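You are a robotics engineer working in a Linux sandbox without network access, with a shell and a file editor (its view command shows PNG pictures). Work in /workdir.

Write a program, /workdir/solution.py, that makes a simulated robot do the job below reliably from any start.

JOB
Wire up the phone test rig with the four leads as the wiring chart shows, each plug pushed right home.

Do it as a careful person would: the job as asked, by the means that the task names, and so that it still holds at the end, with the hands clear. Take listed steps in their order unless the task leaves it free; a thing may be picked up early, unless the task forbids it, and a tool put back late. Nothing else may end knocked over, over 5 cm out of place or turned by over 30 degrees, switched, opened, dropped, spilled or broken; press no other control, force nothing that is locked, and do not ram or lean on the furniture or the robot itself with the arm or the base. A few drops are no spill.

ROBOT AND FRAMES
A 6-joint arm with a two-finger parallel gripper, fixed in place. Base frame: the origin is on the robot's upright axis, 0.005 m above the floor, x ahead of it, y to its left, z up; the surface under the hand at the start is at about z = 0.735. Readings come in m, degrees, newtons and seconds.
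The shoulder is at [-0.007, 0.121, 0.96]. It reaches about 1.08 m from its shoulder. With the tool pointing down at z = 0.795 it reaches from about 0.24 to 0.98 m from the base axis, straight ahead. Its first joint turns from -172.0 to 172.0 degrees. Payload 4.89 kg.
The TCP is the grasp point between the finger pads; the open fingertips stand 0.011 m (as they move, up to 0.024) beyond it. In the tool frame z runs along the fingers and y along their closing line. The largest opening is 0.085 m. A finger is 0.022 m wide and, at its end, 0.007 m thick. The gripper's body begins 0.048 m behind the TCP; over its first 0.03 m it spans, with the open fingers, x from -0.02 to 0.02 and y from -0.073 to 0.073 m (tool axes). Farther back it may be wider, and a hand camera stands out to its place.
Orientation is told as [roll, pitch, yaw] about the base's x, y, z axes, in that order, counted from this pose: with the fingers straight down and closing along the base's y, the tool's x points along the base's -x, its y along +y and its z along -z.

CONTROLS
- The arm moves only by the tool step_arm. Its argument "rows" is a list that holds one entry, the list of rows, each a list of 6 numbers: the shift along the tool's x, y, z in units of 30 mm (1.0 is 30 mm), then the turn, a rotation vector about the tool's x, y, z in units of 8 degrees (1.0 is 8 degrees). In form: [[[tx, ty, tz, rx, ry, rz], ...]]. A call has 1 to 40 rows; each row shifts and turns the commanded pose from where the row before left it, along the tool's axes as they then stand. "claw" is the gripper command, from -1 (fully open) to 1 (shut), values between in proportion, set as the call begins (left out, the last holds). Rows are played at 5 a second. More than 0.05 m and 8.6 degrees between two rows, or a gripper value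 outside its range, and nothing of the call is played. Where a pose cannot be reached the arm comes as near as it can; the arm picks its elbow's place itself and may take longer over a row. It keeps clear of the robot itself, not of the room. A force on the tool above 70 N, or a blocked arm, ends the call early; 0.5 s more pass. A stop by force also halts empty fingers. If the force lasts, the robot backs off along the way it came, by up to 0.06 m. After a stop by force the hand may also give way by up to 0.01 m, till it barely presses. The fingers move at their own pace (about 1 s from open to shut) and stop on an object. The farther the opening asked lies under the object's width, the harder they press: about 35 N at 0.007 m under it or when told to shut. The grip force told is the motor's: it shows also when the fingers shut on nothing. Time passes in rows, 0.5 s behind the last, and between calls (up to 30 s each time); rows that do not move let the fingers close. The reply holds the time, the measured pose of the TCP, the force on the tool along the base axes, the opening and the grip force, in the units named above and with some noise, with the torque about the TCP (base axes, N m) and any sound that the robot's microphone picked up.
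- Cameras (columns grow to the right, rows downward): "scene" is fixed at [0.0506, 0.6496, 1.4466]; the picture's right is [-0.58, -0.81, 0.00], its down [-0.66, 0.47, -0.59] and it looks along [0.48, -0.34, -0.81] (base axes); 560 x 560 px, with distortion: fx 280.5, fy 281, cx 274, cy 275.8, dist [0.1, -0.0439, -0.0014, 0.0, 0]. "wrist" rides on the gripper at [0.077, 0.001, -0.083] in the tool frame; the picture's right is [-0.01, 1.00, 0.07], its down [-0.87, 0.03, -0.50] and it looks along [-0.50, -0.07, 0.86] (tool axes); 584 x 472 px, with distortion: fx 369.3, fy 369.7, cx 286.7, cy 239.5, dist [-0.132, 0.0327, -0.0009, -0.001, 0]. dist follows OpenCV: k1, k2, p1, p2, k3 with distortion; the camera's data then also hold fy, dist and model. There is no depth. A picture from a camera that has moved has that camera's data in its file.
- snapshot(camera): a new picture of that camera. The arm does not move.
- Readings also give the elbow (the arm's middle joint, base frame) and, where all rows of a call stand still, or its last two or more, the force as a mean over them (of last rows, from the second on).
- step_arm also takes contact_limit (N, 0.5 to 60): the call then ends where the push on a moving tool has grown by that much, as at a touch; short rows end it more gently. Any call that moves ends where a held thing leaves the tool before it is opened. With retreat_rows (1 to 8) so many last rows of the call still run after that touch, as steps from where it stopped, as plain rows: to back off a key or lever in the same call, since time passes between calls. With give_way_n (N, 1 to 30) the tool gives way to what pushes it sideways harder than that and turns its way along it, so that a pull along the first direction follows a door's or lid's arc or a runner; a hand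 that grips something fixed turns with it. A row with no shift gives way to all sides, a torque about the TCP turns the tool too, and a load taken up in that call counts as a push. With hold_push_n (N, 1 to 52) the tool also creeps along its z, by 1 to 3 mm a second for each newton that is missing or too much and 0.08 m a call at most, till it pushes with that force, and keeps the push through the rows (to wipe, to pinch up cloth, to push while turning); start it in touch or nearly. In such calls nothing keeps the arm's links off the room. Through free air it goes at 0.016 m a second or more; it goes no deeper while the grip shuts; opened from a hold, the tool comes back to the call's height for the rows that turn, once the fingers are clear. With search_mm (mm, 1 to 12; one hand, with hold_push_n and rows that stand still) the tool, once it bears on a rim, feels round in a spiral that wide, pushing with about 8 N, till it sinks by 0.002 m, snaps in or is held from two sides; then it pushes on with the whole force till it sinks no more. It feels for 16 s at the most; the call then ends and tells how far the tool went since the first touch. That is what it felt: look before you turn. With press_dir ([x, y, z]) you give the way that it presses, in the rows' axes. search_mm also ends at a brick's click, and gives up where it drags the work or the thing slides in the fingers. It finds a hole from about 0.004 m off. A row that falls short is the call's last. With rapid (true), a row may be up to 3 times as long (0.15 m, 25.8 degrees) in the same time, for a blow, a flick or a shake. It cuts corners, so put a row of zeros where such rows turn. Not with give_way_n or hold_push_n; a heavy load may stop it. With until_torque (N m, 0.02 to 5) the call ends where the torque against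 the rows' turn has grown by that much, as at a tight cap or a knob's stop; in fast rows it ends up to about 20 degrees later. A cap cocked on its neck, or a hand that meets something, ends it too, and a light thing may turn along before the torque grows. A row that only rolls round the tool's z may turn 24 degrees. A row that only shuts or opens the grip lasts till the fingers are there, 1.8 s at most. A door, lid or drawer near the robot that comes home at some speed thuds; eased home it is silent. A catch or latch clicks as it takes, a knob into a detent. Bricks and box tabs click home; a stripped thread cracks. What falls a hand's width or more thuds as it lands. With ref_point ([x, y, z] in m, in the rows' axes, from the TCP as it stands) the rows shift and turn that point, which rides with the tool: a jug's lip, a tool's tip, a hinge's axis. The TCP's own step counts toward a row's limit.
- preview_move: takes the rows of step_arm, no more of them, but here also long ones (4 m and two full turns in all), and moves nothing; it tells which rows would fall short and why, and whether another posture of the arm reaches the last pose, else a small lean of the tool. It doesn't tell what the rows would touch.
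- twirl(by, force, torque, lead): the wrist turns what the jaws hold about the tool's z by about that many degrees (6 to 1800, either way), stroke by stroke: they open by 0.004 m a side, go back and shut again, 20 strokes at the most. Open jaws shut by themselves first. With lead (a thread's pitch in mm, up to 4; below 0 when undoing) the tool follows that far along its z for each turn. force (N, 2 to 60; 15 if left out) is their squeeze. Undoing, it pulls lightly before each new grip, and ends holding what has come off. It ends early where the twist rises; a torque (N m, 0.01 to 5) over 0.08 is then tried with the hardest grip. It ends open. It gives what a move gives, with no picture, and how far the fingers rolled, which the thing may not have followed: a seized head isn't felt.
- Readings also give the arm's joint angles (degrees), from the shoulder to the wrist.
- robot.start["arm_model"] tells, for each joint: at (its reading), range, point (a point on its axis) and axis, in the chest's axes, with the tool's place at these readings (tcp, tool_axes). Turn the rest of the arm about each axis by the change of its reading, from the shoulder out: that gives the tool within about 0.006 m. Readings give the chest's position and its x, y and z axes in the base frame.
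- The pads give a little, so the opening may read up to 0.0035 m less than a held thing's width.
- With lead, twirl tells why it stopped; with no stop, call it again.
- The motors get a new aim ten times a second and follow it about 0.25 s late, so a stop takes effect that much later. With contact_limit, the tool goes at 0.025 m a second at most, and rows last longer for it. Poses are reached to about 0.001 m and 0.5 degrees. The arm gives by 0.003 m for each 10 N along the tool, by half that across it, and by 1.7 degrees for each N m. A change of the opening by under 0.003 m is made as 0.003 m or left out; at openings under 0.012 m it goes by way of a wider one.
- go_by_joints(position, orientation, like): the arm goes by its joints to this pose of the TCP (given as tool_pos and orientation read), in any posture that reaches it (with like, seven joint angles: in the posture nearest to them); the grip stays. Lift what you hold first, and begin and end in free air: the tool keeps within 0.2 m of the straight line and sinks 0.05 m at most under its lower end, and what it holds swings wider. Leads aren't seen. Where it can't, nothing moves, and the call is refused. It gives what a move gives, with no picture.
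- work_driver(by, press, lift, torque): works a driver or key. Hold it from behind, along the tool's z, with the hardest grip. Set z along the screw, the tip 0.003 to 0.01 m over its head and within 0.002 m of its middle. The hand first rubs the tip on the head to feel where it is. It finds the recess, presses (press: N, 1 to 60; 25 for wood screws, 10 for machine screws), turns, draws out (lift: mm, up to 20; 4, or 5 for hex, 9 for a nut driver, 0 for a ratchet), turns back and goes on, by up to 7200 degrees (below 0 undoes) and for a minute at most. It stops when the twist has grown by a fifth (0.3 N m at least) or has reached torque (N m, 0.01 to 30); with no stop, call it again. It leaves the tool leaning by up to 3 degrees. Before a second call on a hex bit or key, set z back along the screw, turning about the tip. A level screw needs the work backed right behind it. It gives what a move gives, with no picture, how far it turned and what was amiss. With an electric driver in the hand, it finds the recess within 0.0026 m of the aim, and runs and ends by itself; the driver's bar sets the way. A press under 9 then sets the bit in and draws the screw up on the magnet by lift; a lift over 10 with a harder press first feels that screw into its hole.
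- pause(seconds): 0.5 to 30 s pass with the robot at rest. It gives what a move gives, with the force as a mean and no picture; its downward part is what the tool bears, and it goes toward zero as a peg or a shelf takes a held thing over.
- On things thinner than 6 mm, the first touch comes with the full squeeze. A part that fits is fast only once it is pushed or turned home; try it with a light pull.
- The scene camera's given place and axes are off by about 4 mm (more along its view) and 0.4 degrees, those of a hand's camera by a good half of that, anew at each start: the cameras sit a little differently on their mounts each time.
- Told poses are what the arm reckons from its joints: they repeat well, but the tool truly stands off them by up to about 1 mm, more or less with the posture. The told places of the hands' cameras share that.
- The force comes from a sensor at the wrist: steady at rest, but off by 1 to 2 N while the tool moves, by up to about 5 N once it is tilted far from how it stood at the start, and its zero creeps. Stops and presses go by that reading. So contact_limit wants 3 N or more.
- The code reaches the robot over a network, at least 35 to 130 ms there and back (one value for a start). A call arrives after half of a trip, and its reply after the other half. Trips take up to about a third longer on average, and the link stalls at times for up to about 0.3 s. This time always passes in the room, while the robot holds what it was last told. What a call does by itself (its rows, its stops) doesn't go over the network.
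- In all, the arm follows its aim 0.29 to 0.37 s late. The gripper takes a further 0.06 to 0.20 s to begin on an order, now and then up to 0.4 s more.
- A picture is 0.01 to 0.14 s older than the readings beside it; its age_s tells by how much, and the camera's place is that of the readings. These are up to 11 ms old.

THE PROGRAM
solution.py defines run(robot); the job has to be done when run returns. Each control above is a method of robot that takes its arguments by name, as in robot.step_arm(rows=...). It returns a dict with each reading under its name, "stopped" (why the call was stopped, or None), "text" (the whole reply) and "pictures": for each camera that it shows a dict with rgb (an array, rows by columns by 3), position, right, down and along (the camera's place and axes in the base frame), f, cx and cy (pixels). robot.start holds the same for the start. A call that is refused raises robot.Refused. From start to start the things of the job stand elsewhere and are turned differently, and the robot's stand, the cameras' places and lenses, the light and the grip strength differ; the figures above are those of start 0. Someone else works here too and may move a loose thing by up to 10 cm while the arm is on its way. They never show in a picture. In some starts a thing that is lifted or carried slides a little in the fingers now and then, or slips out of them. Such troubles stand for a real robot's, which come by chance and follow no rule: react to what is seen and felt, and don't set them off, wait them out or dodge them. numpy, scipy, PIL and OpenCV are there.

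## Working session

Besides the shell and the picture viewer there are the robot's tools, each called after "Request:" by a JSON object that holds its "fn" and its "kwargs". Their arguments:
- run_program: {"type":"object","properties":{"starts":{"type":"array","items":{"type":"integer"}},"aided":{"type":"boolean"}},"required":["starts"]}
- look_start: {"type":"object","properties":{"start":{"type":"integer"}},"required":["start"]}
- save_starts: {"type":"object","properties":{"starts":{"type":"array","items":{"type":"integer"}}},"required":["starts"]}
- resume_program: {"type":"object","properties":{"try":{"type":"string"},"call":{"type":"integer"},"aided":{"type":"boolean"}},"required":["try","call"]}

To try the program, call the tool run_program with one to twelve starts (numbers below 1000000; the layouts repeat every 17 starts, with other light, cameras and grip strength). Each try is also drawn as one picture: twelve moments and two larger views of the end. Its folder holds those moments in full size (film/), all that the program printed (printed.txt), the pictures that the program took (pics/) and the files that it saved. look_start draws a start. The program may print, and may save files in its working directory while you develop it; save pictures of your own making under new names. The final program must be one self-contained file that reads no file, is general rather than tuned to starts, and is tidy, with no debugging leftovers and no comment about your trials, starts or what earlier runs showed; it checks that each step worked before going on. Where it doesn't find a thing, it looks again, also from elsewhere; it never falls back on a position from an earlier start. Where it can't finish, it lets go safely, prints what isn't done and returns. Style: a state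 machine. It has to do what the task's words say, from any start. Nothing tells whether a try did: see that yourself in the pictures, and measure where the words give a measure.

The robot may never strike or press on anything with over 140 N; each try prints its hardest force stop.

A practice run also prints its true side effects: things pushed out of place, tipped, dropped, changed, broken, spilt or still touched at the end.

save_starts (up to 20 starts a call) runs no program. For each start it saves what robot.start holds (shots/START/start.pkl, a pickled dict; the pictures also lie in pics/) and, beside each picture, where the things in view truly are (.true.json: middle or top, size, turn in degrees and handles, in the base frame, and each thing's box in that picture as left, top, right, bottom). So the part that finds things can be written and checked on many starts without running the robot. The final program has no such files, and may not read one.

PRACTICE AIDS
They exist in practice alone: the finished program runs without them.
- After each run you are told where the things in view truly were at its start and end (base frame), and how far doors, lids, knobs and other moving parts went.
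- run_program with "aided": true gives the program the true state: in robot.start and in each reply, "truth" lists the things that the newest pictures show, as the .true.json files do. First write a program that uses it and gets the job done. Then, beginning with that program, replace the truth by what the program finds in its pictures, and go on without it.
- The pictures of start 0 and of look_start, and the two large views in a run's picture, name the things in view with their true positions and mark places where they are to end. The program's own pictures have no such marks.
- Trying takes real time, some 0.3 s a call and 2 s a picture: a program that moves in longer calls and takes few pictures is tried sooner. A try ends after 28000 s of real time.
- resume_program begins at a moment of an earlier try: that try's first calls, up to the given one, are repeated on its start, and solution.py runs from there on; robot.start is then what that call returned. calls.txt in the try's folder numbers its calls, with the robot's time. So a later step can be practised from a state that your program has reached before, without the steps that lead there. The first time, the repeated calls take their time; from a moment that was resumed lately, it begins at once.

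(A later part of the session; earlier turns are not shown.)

View /workdir/v/sc0.png

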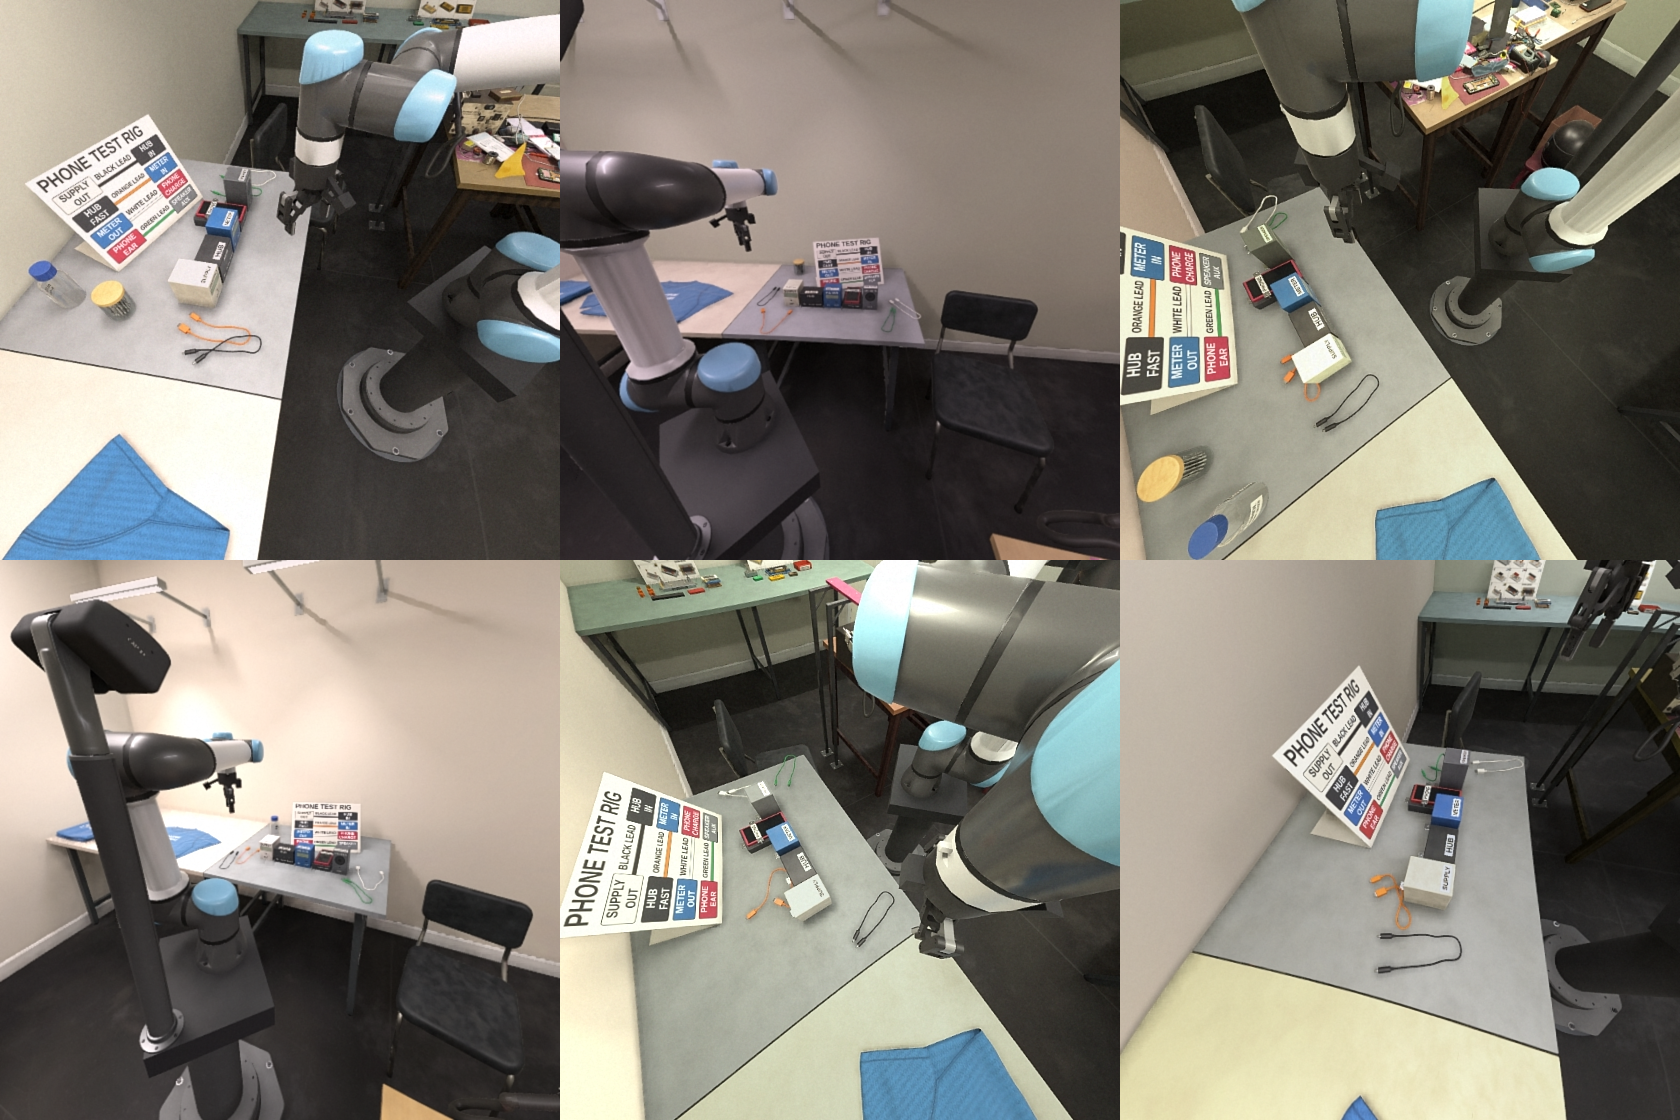

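View /workdir/v/wr0.png

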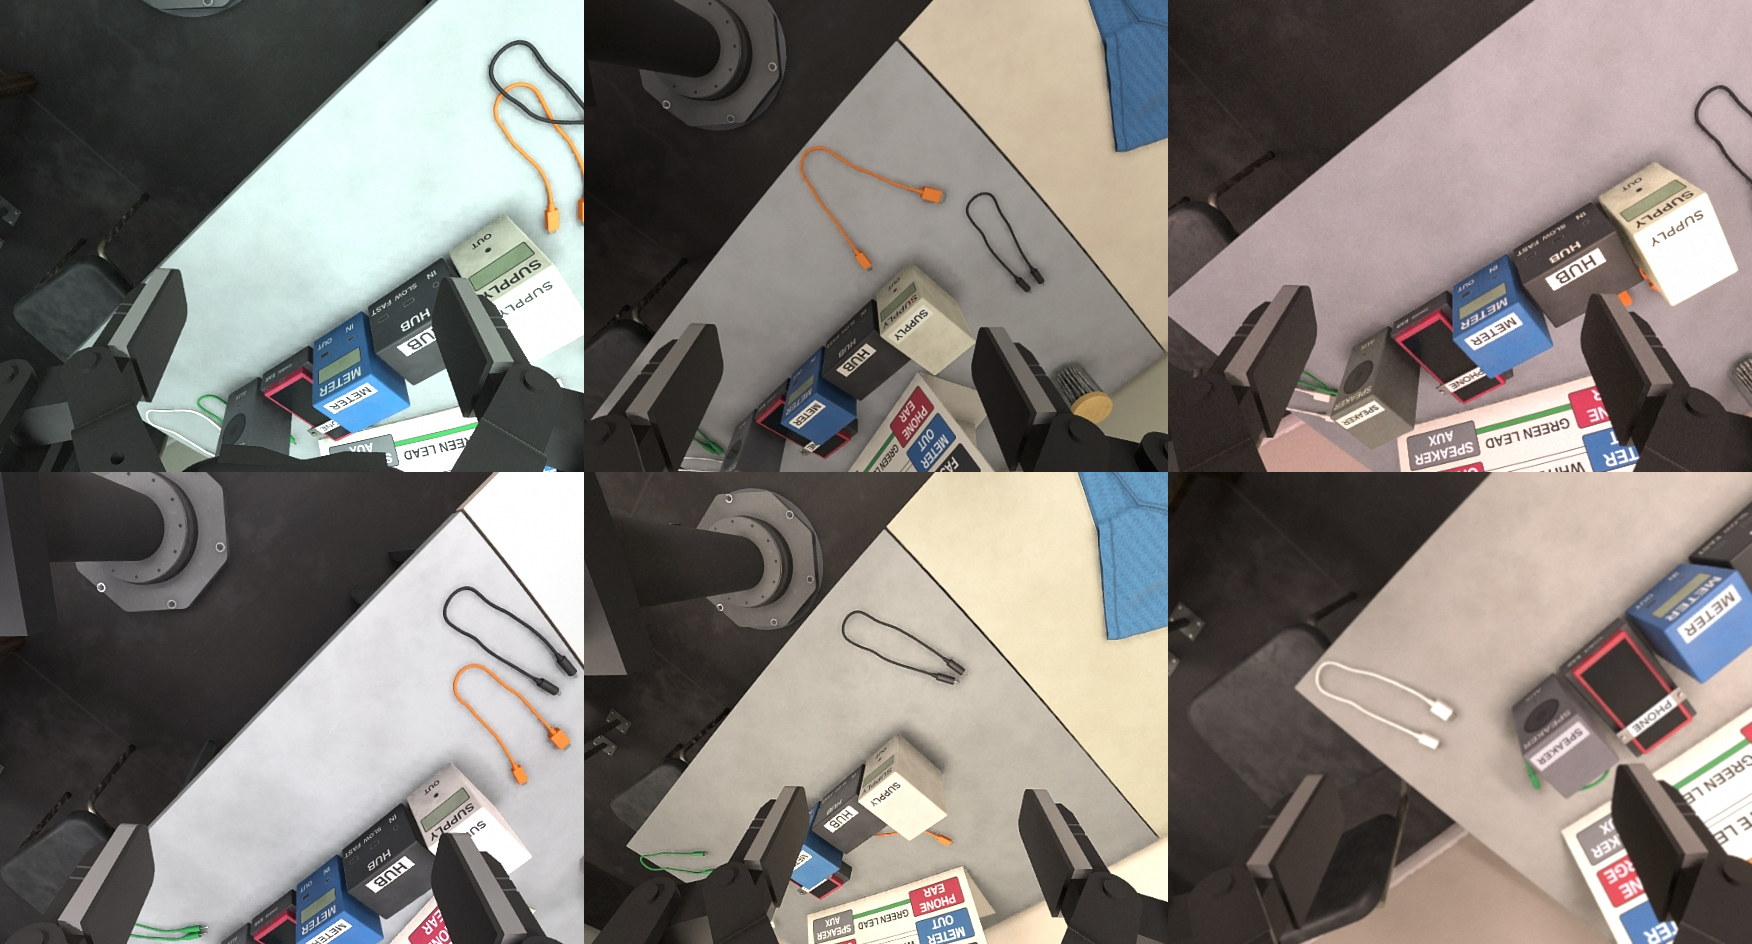

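View /workdir/v/sc6.png

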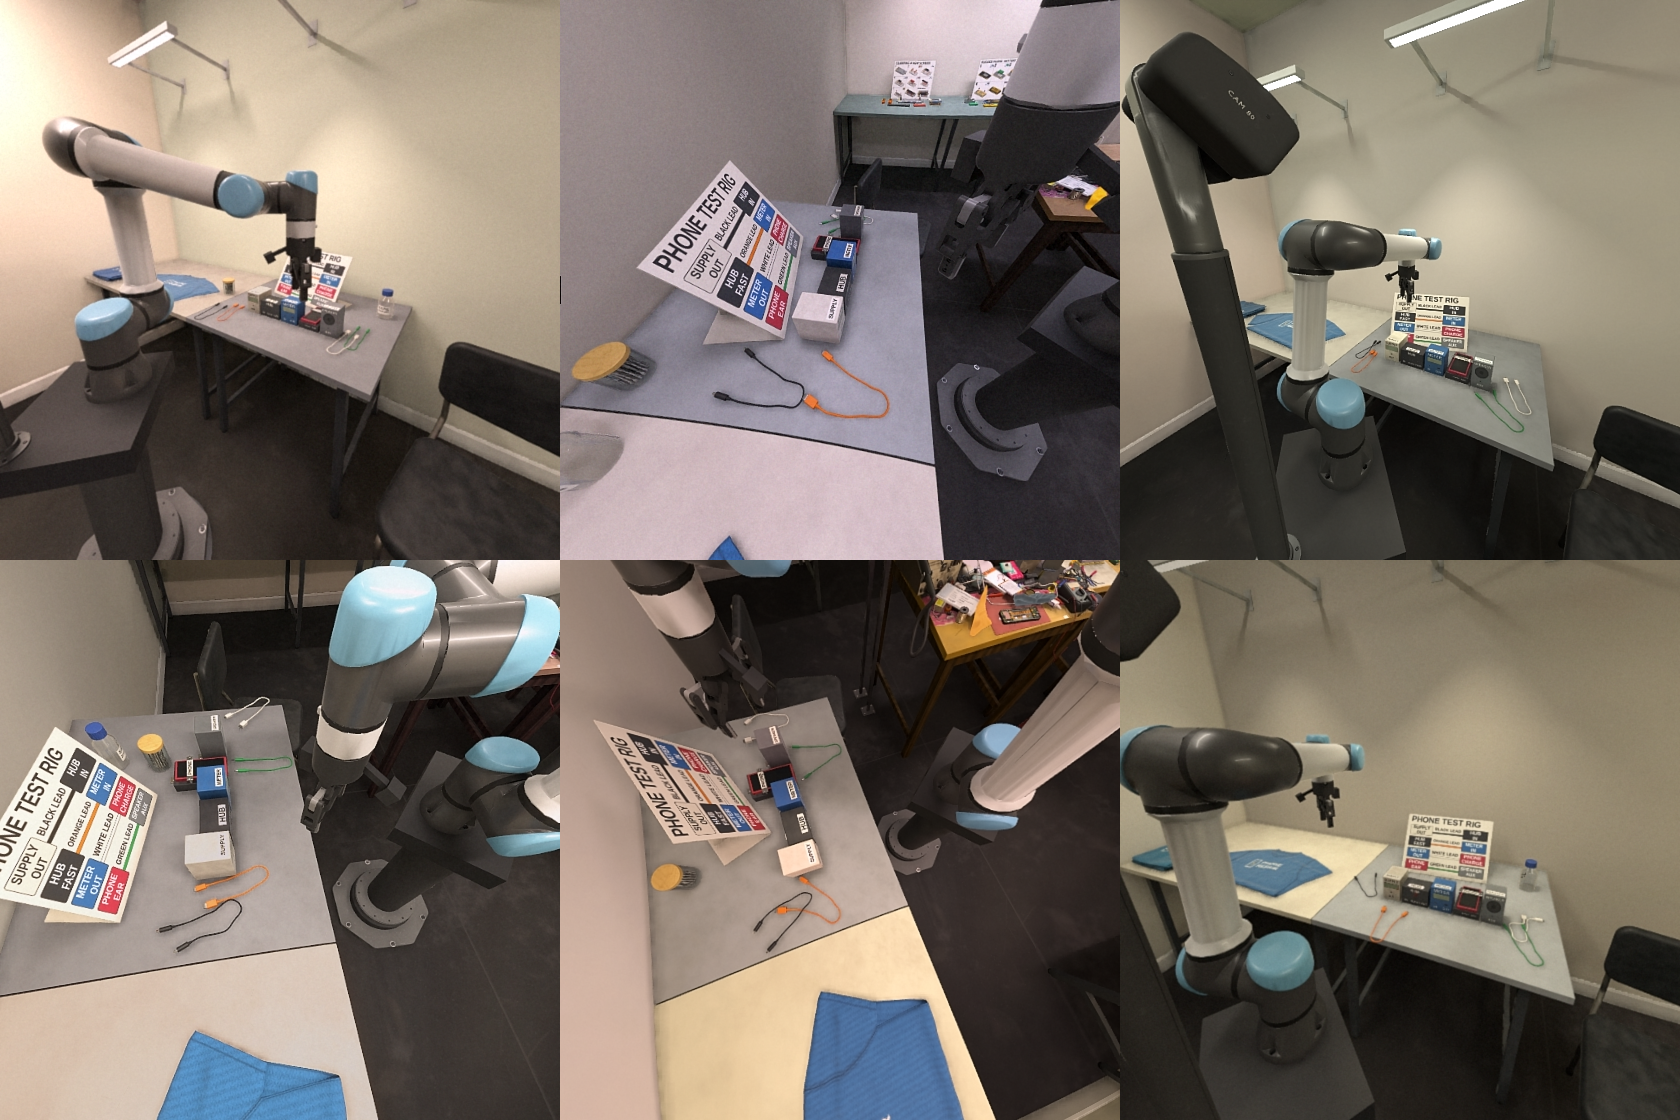

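View /workdir/v/sc12.png

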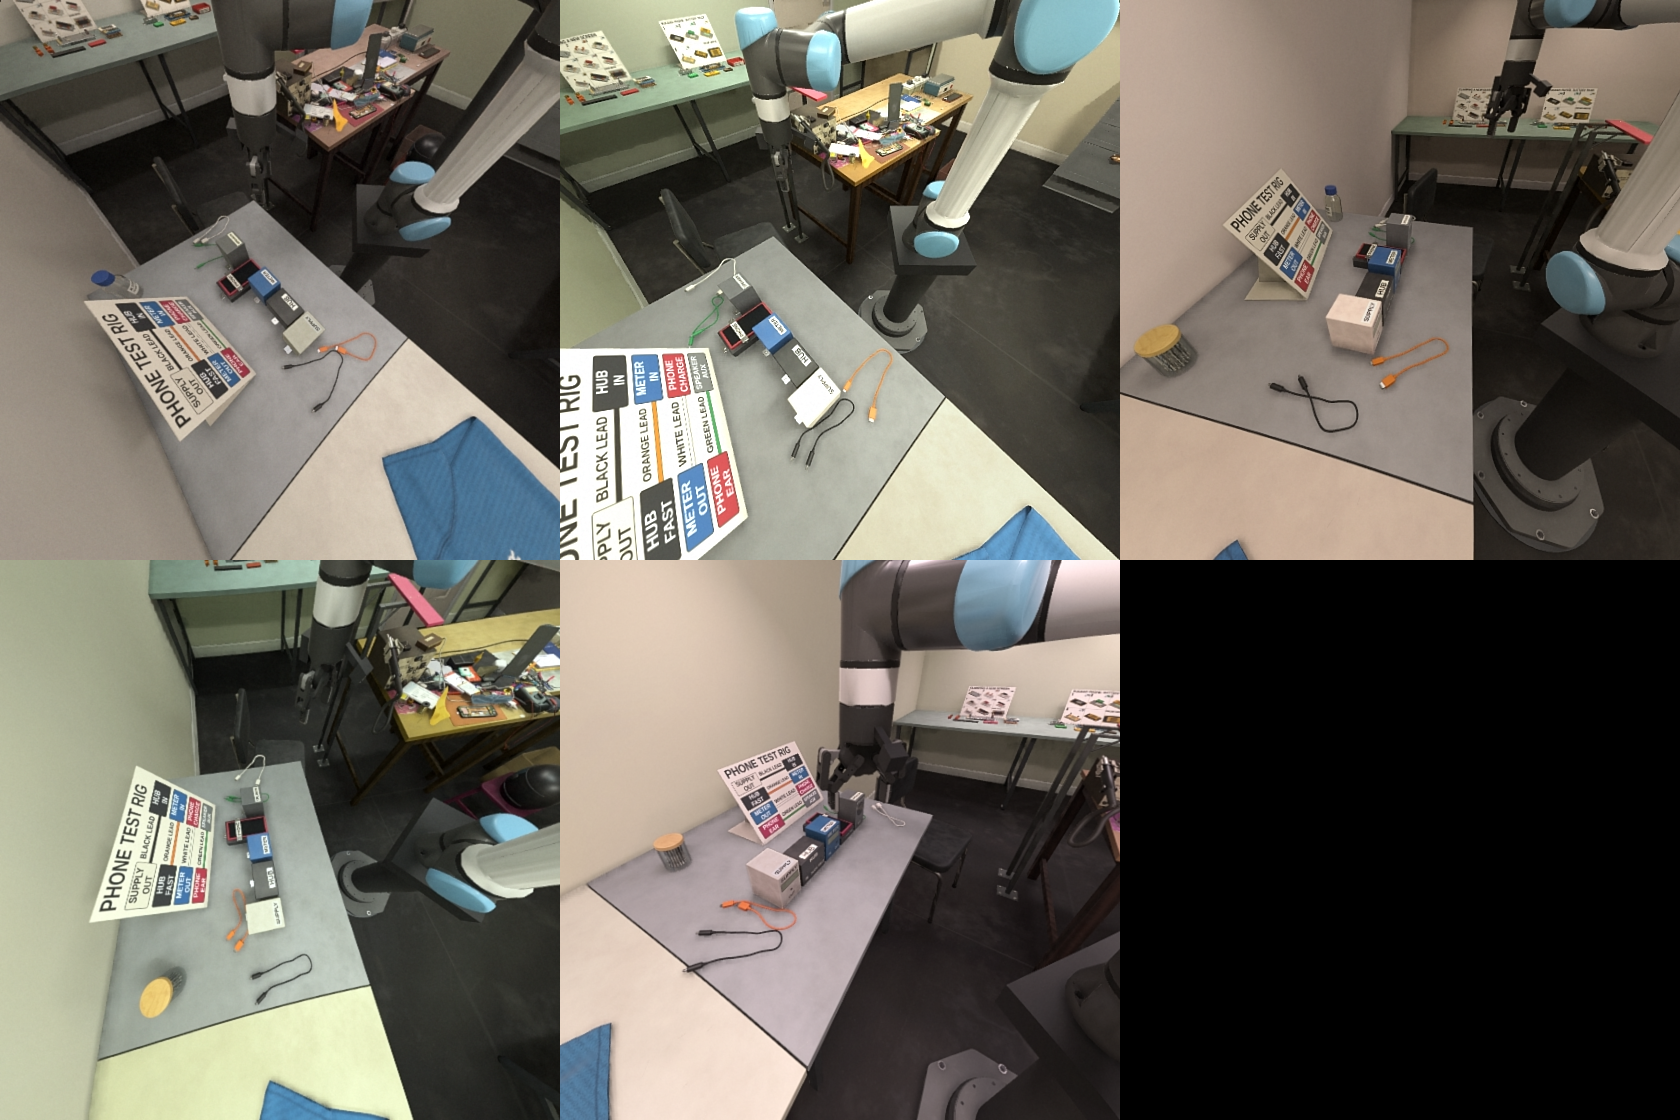

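View /workdir/v/wr6.png

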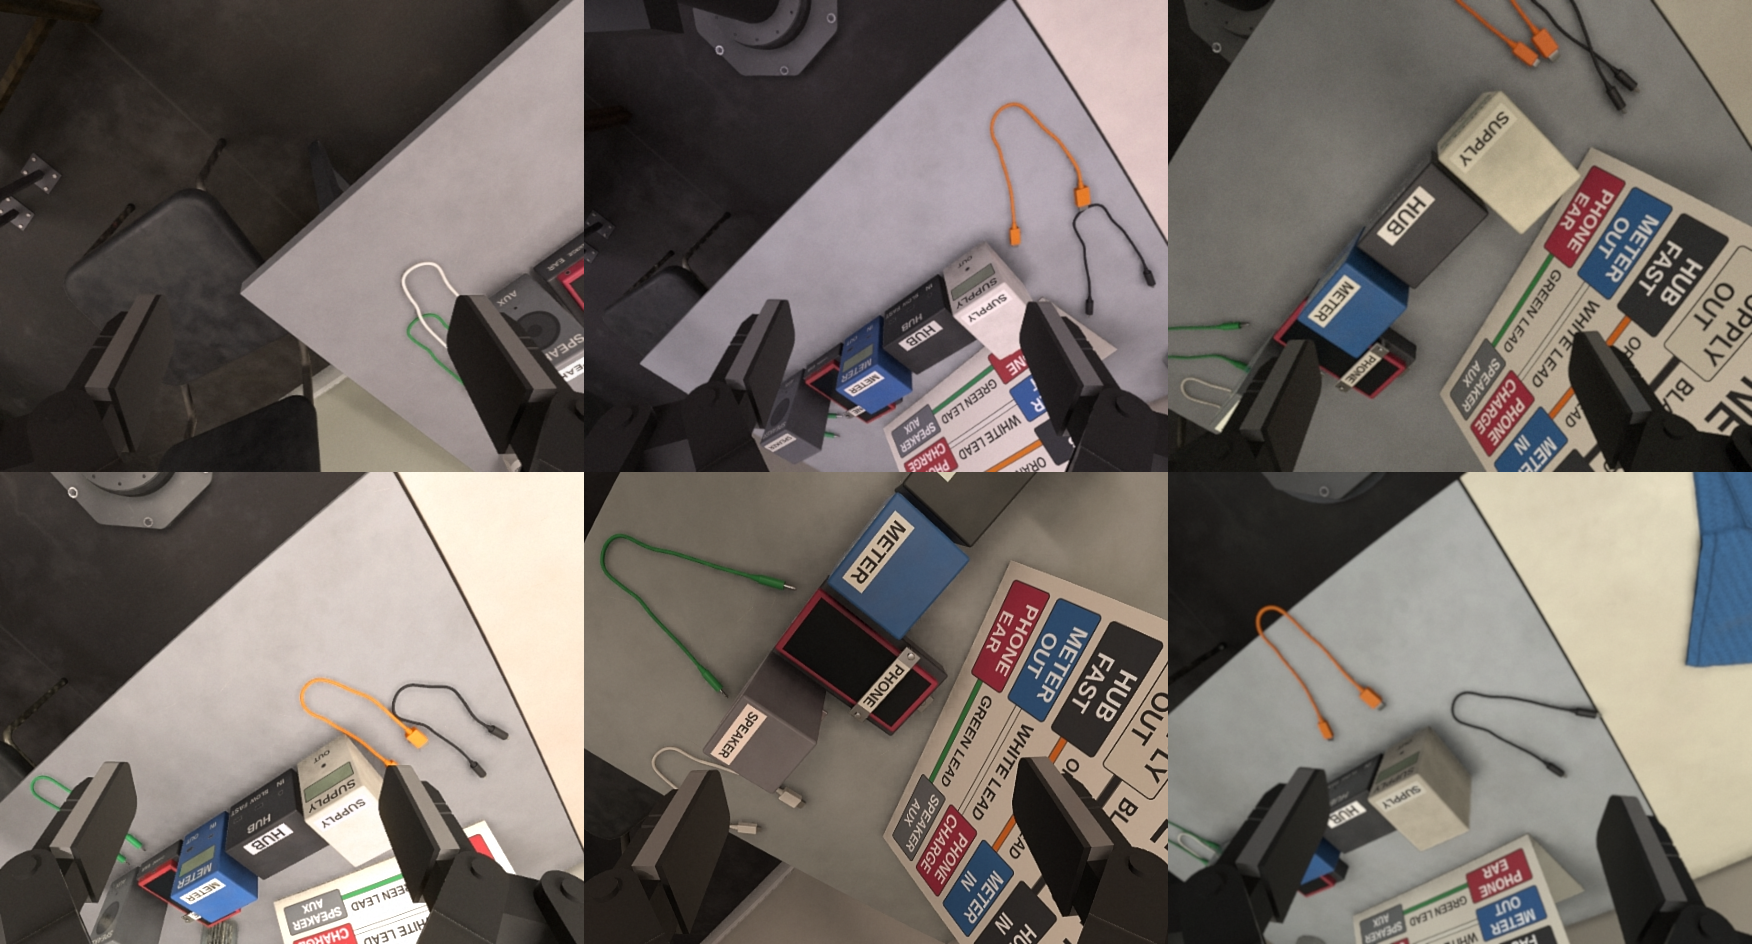

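```bash
cd /workdir; mkdir -p dev; cat > dev/base.py <<'EOF'
import numpy as np, cv2, json, pickle
from scipy.spatial.transform import Rotation as Rot

DOWN = np.diag([-1.0, 1.0, -1.0])
def rot_of(o): return Rot.from_euler('xyz', o, degrees=True).as_matrix() @ DOWN
def hand(heading, lean=0.0):
    return Rot.from_euler('xyz', [0, -lean, heading], degrees=True).as_matrix() @ DOWN
class Arm:
    def __init__(s, robot):
        s.r = robot; s.last = robot.start
        s.p = np.array(s.last['tool_pos'], float); s.R = rot_of(s.last['orientation'])
    def rows(s, way, step=0.045, turn=8.0):
        rows=[]; p,R=s.p.copy(),s.R.copy(); poses=[]
        for q,Q in way:
            q=np.array(q,float)
            rv=Rot.from_matrix(R.T@Q).as_rotvec()
            n=max(1,int(np.ceil(max(np.linalg.norm(q-p)/step, np.degrees(np.linalg.norm(rv))/turn))))
            d=(q-p)/n
            for i in range(n):
                rows.append([*map(float,R.T@d/0.03),*map(float,np.degrees(rv/n)/8)])
                p=p+d; R=R@Rot.from_rotvec(rv/n).as_matrix(); poses.append((p,R))
        return rows,poses
    def go(s, way, step=0.045, turn=8.0, still=0, **kw):
        rows,poses=s.rows(way,step,turn)
        rows+= [[0.0]*6]*still; poses+=[poses[-1]]*still
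        for i in range(0,len(rows),40):
            s.last=s.r.step_arm(rows=[rows[i:i+40]],**kw)
            s.p,s.R=poses[min(i+39,len(poses)-1)]
            if s.last['stopped']:
                s.p = np.array(s.last['tool_pos'], float); s.R = rot_of(s.last['orientation']); break
        return s.last
class Cam:
    def __init__(s,d):
        s.rgb=d.get('rgb'); s.c=np.array(d['position'],float)
        M=np.array([d['right'],d['down'],d['along']],float)
        u,_,vt=np.linalg.svd(M); s.M=u@vt
        s.K=np.array([[d['f'],0,d['cx']],[0,d.get('fy',d['f']),d['cy']],[0,0,1.]]); s.dist=np.array(d.get('dist',[0]*5),float)
    def proj(s,P):
        P=np.asarray(P,float); q=(P-s.c)@s.M.T
        x=q[...,0]/q[...,2]; y=q[...,1]/q[...,2]; r2=x*x+y*y
        k1,k2,p1,p2,k3=s.dist; g=1+r2*(k1+r2*(k2+r2*k3))
        u=x*g+2*p1*x*y+p2*(r2+2*x*x); v=y*g+p1*(r2+2*y*y)+2*p2*x*y
        out=np.stack([u*s.K[0,0]+s.K[0,2], v*s.K[1,1]+s.K[1,2]],-1)
        out[(q[...,2]<=0.01)|(r2>3.5)]=-1e4
        return out
    def ray(s,uv):
        uv=np.asarray(uv,float); n=cv2.undistortPointsIter(uv.reshape(-1,1,2),s.K,s.dist,None,None,(3,30,1e-9)).reshape(-1,2)
        d=np.c_[n,np.ones(len(n))]@s.M
        return d.reshape(uv.shape[:-1]+(3,))
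    def on_z(s,uv,z):
        d=s.ray(uv); return s.c+d*((z-s.c[2])/d[...,2])[...,None]
def load(png):
    d=json.load(open(png[:-4]+'.json')); d['rgb']=cv2.imread(png)[...,::-1].copy(); return Cam(d)
def tri(cams,uvs):
    A=np.zeros((3,3));b=np.zeros(3);L=[]
    for c,uv in zip(cams,uvs):
        d=c.ray(uv); d/=np.linalg.norm(d); Pm=np.eye(3)-np.outer(d,d); A+=Pm;b+=Pm@c.c; L.append((Pm,c.c))
    x=np.linalg.solve(A,b); return x,[np.linalg.norm(P@(x-c)) for P,c in L]
EOF
python3 -c "
import sys; sys.path.insert(0,'dev')
from base import *
c=load('shots/0/pics/000_wrist.png')
for uv in [(503,214),(452,252),(437,258),(368,306),(357,311),(314,345),(305,347),(262,375),(228,400)]:
    print(uv,c.on_z(uv,0.735))
"
```

```text
(503, 214) [0.47850461 0.5494199  0.735     ]
(452, 252) [0.53144528 0.49972678 0.735     ]
(437, 258) [0.54058223 0.48289313 0.735     ]
(368, 306) [0.6189847  0.40596507 0.735     ]
(357, 311) [0.62824601 0.39214491 0.735     ]
(314, 345) [0.69556459 0.33623397 0.735     ]
(305, 347) [0.70044955 0.32324882 0.735     ]
(262, 375) [0.76777364 0.25670543 0.735     ]
(228, 400) [0.83860403 0.19480675 0.735     ]
```

```bash
cd /workdir; cat dev/base.py > solution.py; cat >> solution.py <<'EOF'
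def run(robot):
    a=Arm(robot)
    print(robot.start.get('truth'))
    h=45.6; n=np.array([np.cos(np.radians(h)),np.sin(np.radians(h)),0]); t=np.array([n[1],-n[0],0])
    o=np.array([0.478,0.549,0.735]); Z=np.array([0,0,1.])
    r=a.go([(o+0.25*t-0.2*n+0.16*Z,hand(h,30))]); print(r['text'], list(r.keys()), list(r.get('pictures',{}).keys()))
    r=robot.snapshot(camera='wrist'); print(r['text'], list(r.keys()))
    for s in (0.04,0.14,0.25,0.35,0.45):
        r=a.go([(o+s*t-0.06*n+0.05*Z,hand(h,35))]); print(r['text'])
        r=robot.snapshot(camera='wrist')
    print(r.get('truth'))
    robot.snapshot(camera='scene')
    a.go([(a.p+0.15*Z,a.R),((0.44,0.63,0.9),hand(22,0)),((0.44,0.63,0.78),hand(22,0))])
    robot.snapshot(camera='wrist')
    a.go([((0.37,0.66,0.78),hand(80,0))])
    robot.snapshot(camera='wrist')
    robot.snapshot(camera='scene')
    a.go([((0.37,0.66,0.98),hand(80,0))])
EOF
```

```text
(no output)
```

Request:
{"fn": "run_program", "kwargs": {"starts": [0], "aided": true}}

```text
start 0: the program ran to its end; ended at 20 s after 19 calls; force stops 0; side effects: none; picture: runs/002_start0/film.png
truly, at the start (base frame, m): black lead middle [0.346, 0.567, 0.741]; black barrel plug middle [0.396, 0.665, 0.742], turned -26.0 degrees; black barrel plug middle [0.366, 0.653, 0.741], turned 5.0 degrees; orange lead middle [0.392, 0.572, 0.738]; orange wide plug middle [0.466, 0.65, 0.741], turned -68.0 degrees; orange slim plug middle [0.481, 0.611, 0.74], turned -68.0 degrees; white lead middle [0.928, 0.098, 0.738]; green lead middle [0.888, 0.202, 0.738]; green jack plug middle [0.934, 0.302, 0.74], turned -64.0 degrees
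truly, at the end (base frame, m): black lead middle [0.346, 0.567, 0.741]; black barrel plug middle [0.396, 0.665, 0.742], turned -26.0 degrees; black barrel plug middle [0.366, 0.653, 0.741], turned 5.0 degrees; orange lead middle [0.392, 0.572, 0.738]; orange wide plug middle [0.466, 0.65, 0.741], turned -68.0 degrees; orange slim plug middle [0.481, 0.611, 0.74], turned -68.0 degrees; white lead middle [0.928, 0.098, 0.738]; green lead middle [0.888, 0.202, 0.738]; cotton bud pot middle [0.622, 0.765, 0.783], turned 112.0 degrees
, 0.0211, 1.2871]
joints allow a turn about the tool's z of: [210.0, -130.0]
chest position: [0.0, -0.0, 0.9601]
chest axes: [[1.0, -0.0001, 0.0], [0.0001, 1.0, 0.0], [0.0, 0.0, 1.0]]
t: 10.7
tool_pos: [0.7578, 0.1906, 0.7857]
orientation: [0.1, -35.0, 45.5]
force: [0.1, -0.6, 0.3]
wrist_torque: [0.04, 0.05, 0.1]
gripper_width: 0.0851
grasp_force: 0.0
joint angles: [-4.1, 42.8, 0.0, 104.3, 171.5, 64.1, -43.9]
elbow: [0.349, -0.014, 1.2719]
joints allow a turn about the tool's z of: [220.0, -130.0]
chest position: [0.0, -0.0, 0.9601]
chest axes: [[1.0, -0.0001, 0.0], [0.0001, 1.0, 0.0], [0.0, 0.0, 1.0]]
[{'name': 'black lead', 'centre': [0.346, 0.567, 0.741], 'corners': [[0.327, 0.499, 0.74], [0.387, 0.646, 0.744], [0.387, 0.646, 0.744], [0.298, 0.521, 0.737]], 'top_z': 0.745}, {'name': 'black barrel plug', 'centre': [0.396, 0.665, 0.742], 'size': [0.012, 0.012, 0.046], 'yaw': -26.0, 'tilt': 85, 'foot_top_z': [0.734, 0.751]}, {'name': 'black barrel plug', 'centre': [0.366, 0.653, 0.741], 'size': [0.012, 0.012, 0.046], 'yaw': 5.0, 'tilt': 90, 'foot_top_z': [0.734, 0.748]}, {'name': 'orange lead', 'centre': [0.392, 0.572, 0.738], 'corners': [[0.36, 0.512, 0.737], [0.463, 0.604, 0.74], [0.447, 0.643, 0.741], [0.336, 0.536, 0.737]], 'top_z': 0.741},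 {'name': 'orange wide plug', 'centre': [0.466, 0.65, 0.741], 'size': [0.018, 0.011, 0.045], 'yaw': -68.0, 'tilt': 90, 'foot_top_z': [0.735, 0.746]}, {'name': 'orange slim plug', 'centre': [0.481, 0.611, 0.74], 'size': [0.014, 0.009, 0.042], 'yaw': -68.0, 'tilt': 90, 'foot_top_z': [0.735, 0.744]}, {'name': 'white lead', 'centre': [0.928, 0.098, 0.738], 'corners': [[0.916, 0.034, 0.737], [1.023, 0.153, 0.74], [0.919, 0.174, 0.741], [0.877, 0.11, 0.737]], 'top_z': 0.741}, {'name': 'white wide plug', 'centre': [0.936, 0.185, 0.741], 'size': [0.018, 0.011, 0.045], 'yaw': -55.0, 'tilt': 90, 'foot_top_z': [0.735, 0.746]}, {'name': 'white slim plug', 'centre': [1.033, 0.169, 0.74], 'size': [0.014, 0.009, 0.042], 'yaw': -34.0, 'tilt': 90, 'foot_top_z': [0.735, 0.744]}, {'name': 'green lead', 'centre': [0.888, 0.202, 0.738], 'corners': [[0.98, 0.219, 0.74], [0.914, 0.292, 0.74], [0.829, 0.171, 0.737], [0.852, 0.142, 0.737]], 'top_z': 0.74}, {'name': 'green jack plug', 'centre': [0.934, 0.302, 0.74], 'size': [0.01, 0.01, 0.05], 'yaw': -64.0, 'tilt': 90, 'foot_top_z': [0.735, 0.745]}, {'name': 'wiring chart', 'centre': [0.935, 0.583, 0.867], 'size': [0.418, 0.192, 0.264], 'yaw': -65.0, 'tilt': 0, 'foot_top_z': [0.735, 0.999]}]
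```

```bash
cd /workdir; ls runs/002_start0 runs/002_start0/*/; cat runs/002_start0/calls.txt | cut -c1-200; sed -n 2,32p runs/002_start0/printed.txt | cut -c1-400
cat > dev/mont.py <<'EOF'
import sys,cv2,numpy as np
def mont(files,out,cols=3,scale=1.0):
    ims=[cv2.imread(f) if isinstance(f,str) else f for f in files]
    ims=[cv2.resize(i,None,fx=scale,fy=scale,interpolation=cv2.INTER_CUBIC if scale>1 else cv2.INTER_AREA) for i in ims]
    h=max(i.shape[0] for i in ims); w=max(i.shape[1] for i in ims)
    rows=(len(ims)+cols-1)//cols
    M=np.zeros((rows*h,cols*w,3),np.uint8)
    for k,i in enumerate(ims):
        y,x=k//cols*h,k%cols*w
        M[y:y+i.shape[0],x:x+i.shape[1]]=i
        if isinstance(files[k],str): cv2.putText(M,files[k].split('/')[-1][:-4],(x+3,y+12),0,0.45,(0,255,255),1)
    cv2.imwrite(out,M)
if __name__=='__main__':
    mont(sys.argv[4:],sys.argv[1],int(sys.argv[2]),float(sys.argv[3]))
EOF
python3 dev/mont.py v/a.png 3 1 runs/002_start0/pics/*wrist.png
```

```text
runs/002_start0:
calls.txt
film
film.png
pics
printed.txt
solution.py

runs/002_start0/film/:
00_0s.png
01_0s.png
02_6s.png
03_6s.png
04_11s.png
05_11s.png
06_18s.png
07_18s.png
08_18s.png
09_18s.png
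10_20s.png
11_20s.png

runs/002_start0/pics/:
000_scene.json
000_scene.png
000_wrist.json
000_wrist.png
002_wrist.json
002_wrist.png
004_wrist.json
004_wrist.png
007_wrist.json
007_wrist.png
009_wrist.json
009_wrist.png
011_wrist.json
011_wrist.png
013_wrist.json
013_wrist.png
014_scene.json
014_scene.png
016_wrist.json
016_wrist.png
019_wrist.json
019_wrist.png
020_scene.json
020_scene.png
1 2.1 s step_arm
2 2.2 s snapshot
3 4.5 s step_arm
4 4.7 s snapshot
5 6.0 s step_arm
6 6.1 s snapshot
7 7.5 s step_arm
8 7.6 s snapshot
9 9.1 s step_arm
10 9.2 s snapshot
11 10.7 s step_arm
12 10.8 s snapshot
13 11.0 s snapshot
14 15.7 s step_arm
15 15.8 s snapshot
16 18.2 s step_arm
17 18.3 s snapshot
18 18.5 s snapshot
19 20.2 s step_arm
t: 2.1
tool_pos: [0.517, 0.2304, 0.8953]
orientation: [-0.2, -30.2, 45.7]
force: [0.6, -0.7, 1.0]
wrist_torque: [0.01, 0.14, 0.1]
gripper_width: 0.0851
grasp_force: 0.1
joint angles: [1.6, 6.9, 0.0, 136.9, 166.7, 69.7, -39.9]
elbow: [0.1108, 0.008, 1.3821]
joints allow a turn about the tool's z of: [210.0, -130.0]
chest position: [0.0001, -0.0, 0.9601]
chest axes: [[1.0, -0.0001, -0.0001], [0.0001, 1.0, 0.0], [0.0001, 0.0, 1.0]] ['stopped', 'text', 't', 'tool_pos', 'orientation', 'force', 'wrist_torque', 'gripper_width', 'grasp_force', 'joint angles', 'elbow', "joints allow a turn about the tool's z of", 'chest position', 'chest axes', 'truth', 'pictures'] []
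taken ['stopped', 'text', 'taken', 'truth', 'pictures']
t: 4.5
tool_pos: [0.4651, 0.4788, 0.7856]
orientation: [0.0, -35.0, 45.4]
force: [0.1, -1.5, 0.8]
wrist_torque: [0.11, 0.06, 0.13]
gripper_width: 0.0851
grasp_force: 0.1
joint angles: [35.0, 37.5, 0.0, 123.3, 195.4, 84.0, -8.5]
elbow: [0.2679, 0.1542, 1.2969]
joints allow a turn about the tool's z of: [180.0, -160.0]
chest position: [0.0, 0.0001, 0.9601]
chest axes: [[1.0, 0.0001, 0.0], [-0.0001, 1.0, 0.0], [0.0, 0.0, 1.0]]
t: 6.0
tool_pos: [0.5366, 0.4074, 0.7856]
orientation: [0.2, -35.0, 45.5]
force: [0.4, -0.8, 0.2]
wrist_torque: [0.05, 0.08, 0.11]
gripper_width: 0.0851
```

View /workdir/v/a.png

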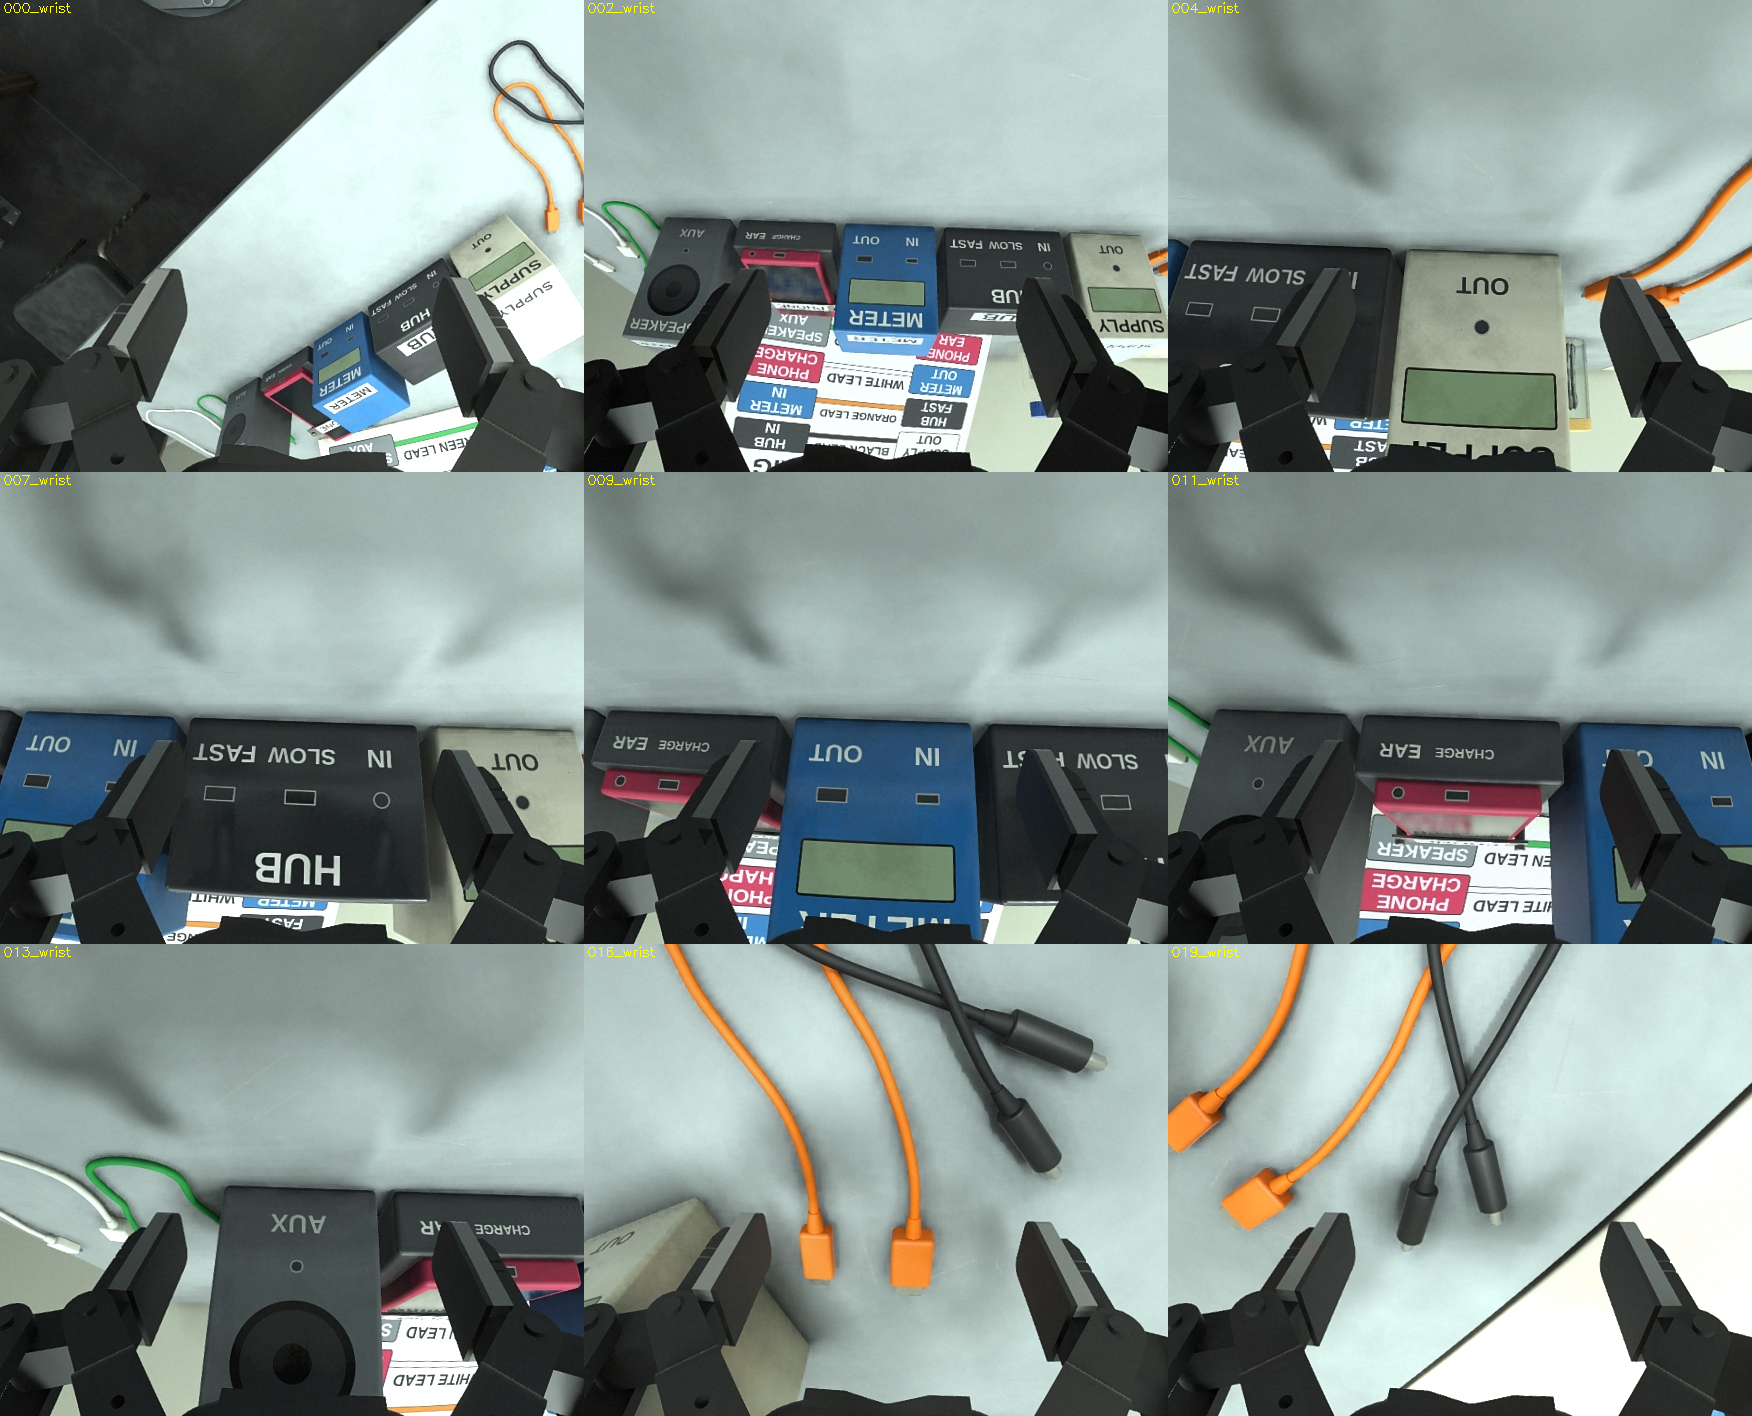

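```bash
cd /workdir; python3 -c "
import sys; sys.path.insert(0,'dev')
from base import *
from mont import mont
P='runs/002_start0/pics/%03d_wrist.png'
def top(c,ctr,z,half=0.04,res=0.00015,h=0):
    n=np.array([np.cos(np.radians(h)),np.sin(np.radians(h)),0]); t=np.array([n[1],-n[0],0])
    g=np.arange(-half,half,res); u,v=np.meshgrid(g,-g)
    Q=np.array([*ctr,z])+u[...,None]*t+v[...,None]*n
    m=c.proj(Q).astype(np.float32)
    return cv2.remap(c.rgb[...,::-1].copy(),m[...,0],m[...,1],cv2.INTER_CUBIC)
ims=[top(load(P%16),(0.466,0.65),0.741,h=22),top(load(P%16),(0.481,0.611),0.74,h=22),top(load(P%19),(0.38,0.66),0.741,h=80)]
for k,(x,y) in ((7,(290,325)),(9,(290,325)),(11,(260,325))):
    im=cv2.imread(P%k)[y-66:y+67,x-66:x+67][::-1,::-1]; ims.append(cv2.resize(im,None,fx=4,fy=4,interpolation=cv2.INTER_CUBIC))
mont(ims,'v/a.png')
C={k:load(P%k) for k in (2,4,7,9,11,13)}
S={'supply':{2:(532,268),4:(313,327),7:(522,330)},'hubin':{2:(463,266),7:(381,328)},'slow':{2:(424,264),4:(98,315),7:(300,325),9:(532,330)},'fast':{2:(384,263),4:(30,309),7:(219,322)},
'min':{2:(327,261),9:(344,327),11:(553,329)},'mout':{2:(280,258),7:(37,308),9:(248,323)},'chg':{2:(195,255),9:(84,312),11:(289,323)},'ear':{2:(167,253),9:(36,308),11:(230,321)},'aux':{2:(101,250),11:(90,311),13:(296,322)}}
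h=45.6; n=np.array([np.cos(np.radians(h)),np.sin(np.radians(h)),0]); t=np.array([n[1],-n[0],0]);o=np.array([0.478,0.549,0.735])
for k,v in S.items():
    x,e=tri([C[i] for i in v],list(v.values())); print(k,x.round(4),np.round([(x-o)@t,(x-o)@n,x[2]-0.735],4),np.round(e,4))
"
```

```text
supply [0.5068 0.5241 0.772 ] [0.0379 0.0024 0.037 ] [0.0008 0.0006 0.0003]
hubin [0.5557 0.4757 0.7718] [0.1068 0.002  0.0368] [0.0007 0.0007]
slow [0.5813 0.4476 0.7724] [ 0.1447 -0.0002  0.0374] [0.0011 0.0008 0.0004 0.0002]
fast [0.6075 0.4198 0.773 ] [ 0.1829 -0.0017  0.038 ] [0.0006 0.0002 0.0005]
min [0.6444 0.3827 0.7725] [ 0.2352 -0.0024  0.0375] [0.0009 0.001  0.0005]
mout [0.6751 0.3514 0.7726] [ 0.2791 -0.0033  0.0376] [0.0011 0.0004 0.0008]
chg [0.7311 0.293  0.7729] [ 0.3599 -0.0058  0.0379] [0.0008 0.0004 0.0007]
ear [0.7497 0.2733 0.773 ] [ 0.387  -0.0068  0.038 ] [0.0013 0.0007 0.0007]
aux [0.7977 0.2239 0.7731] [ 0.4558 -0.0086  0.0381] [0.001  0.0008 0.0001]
```

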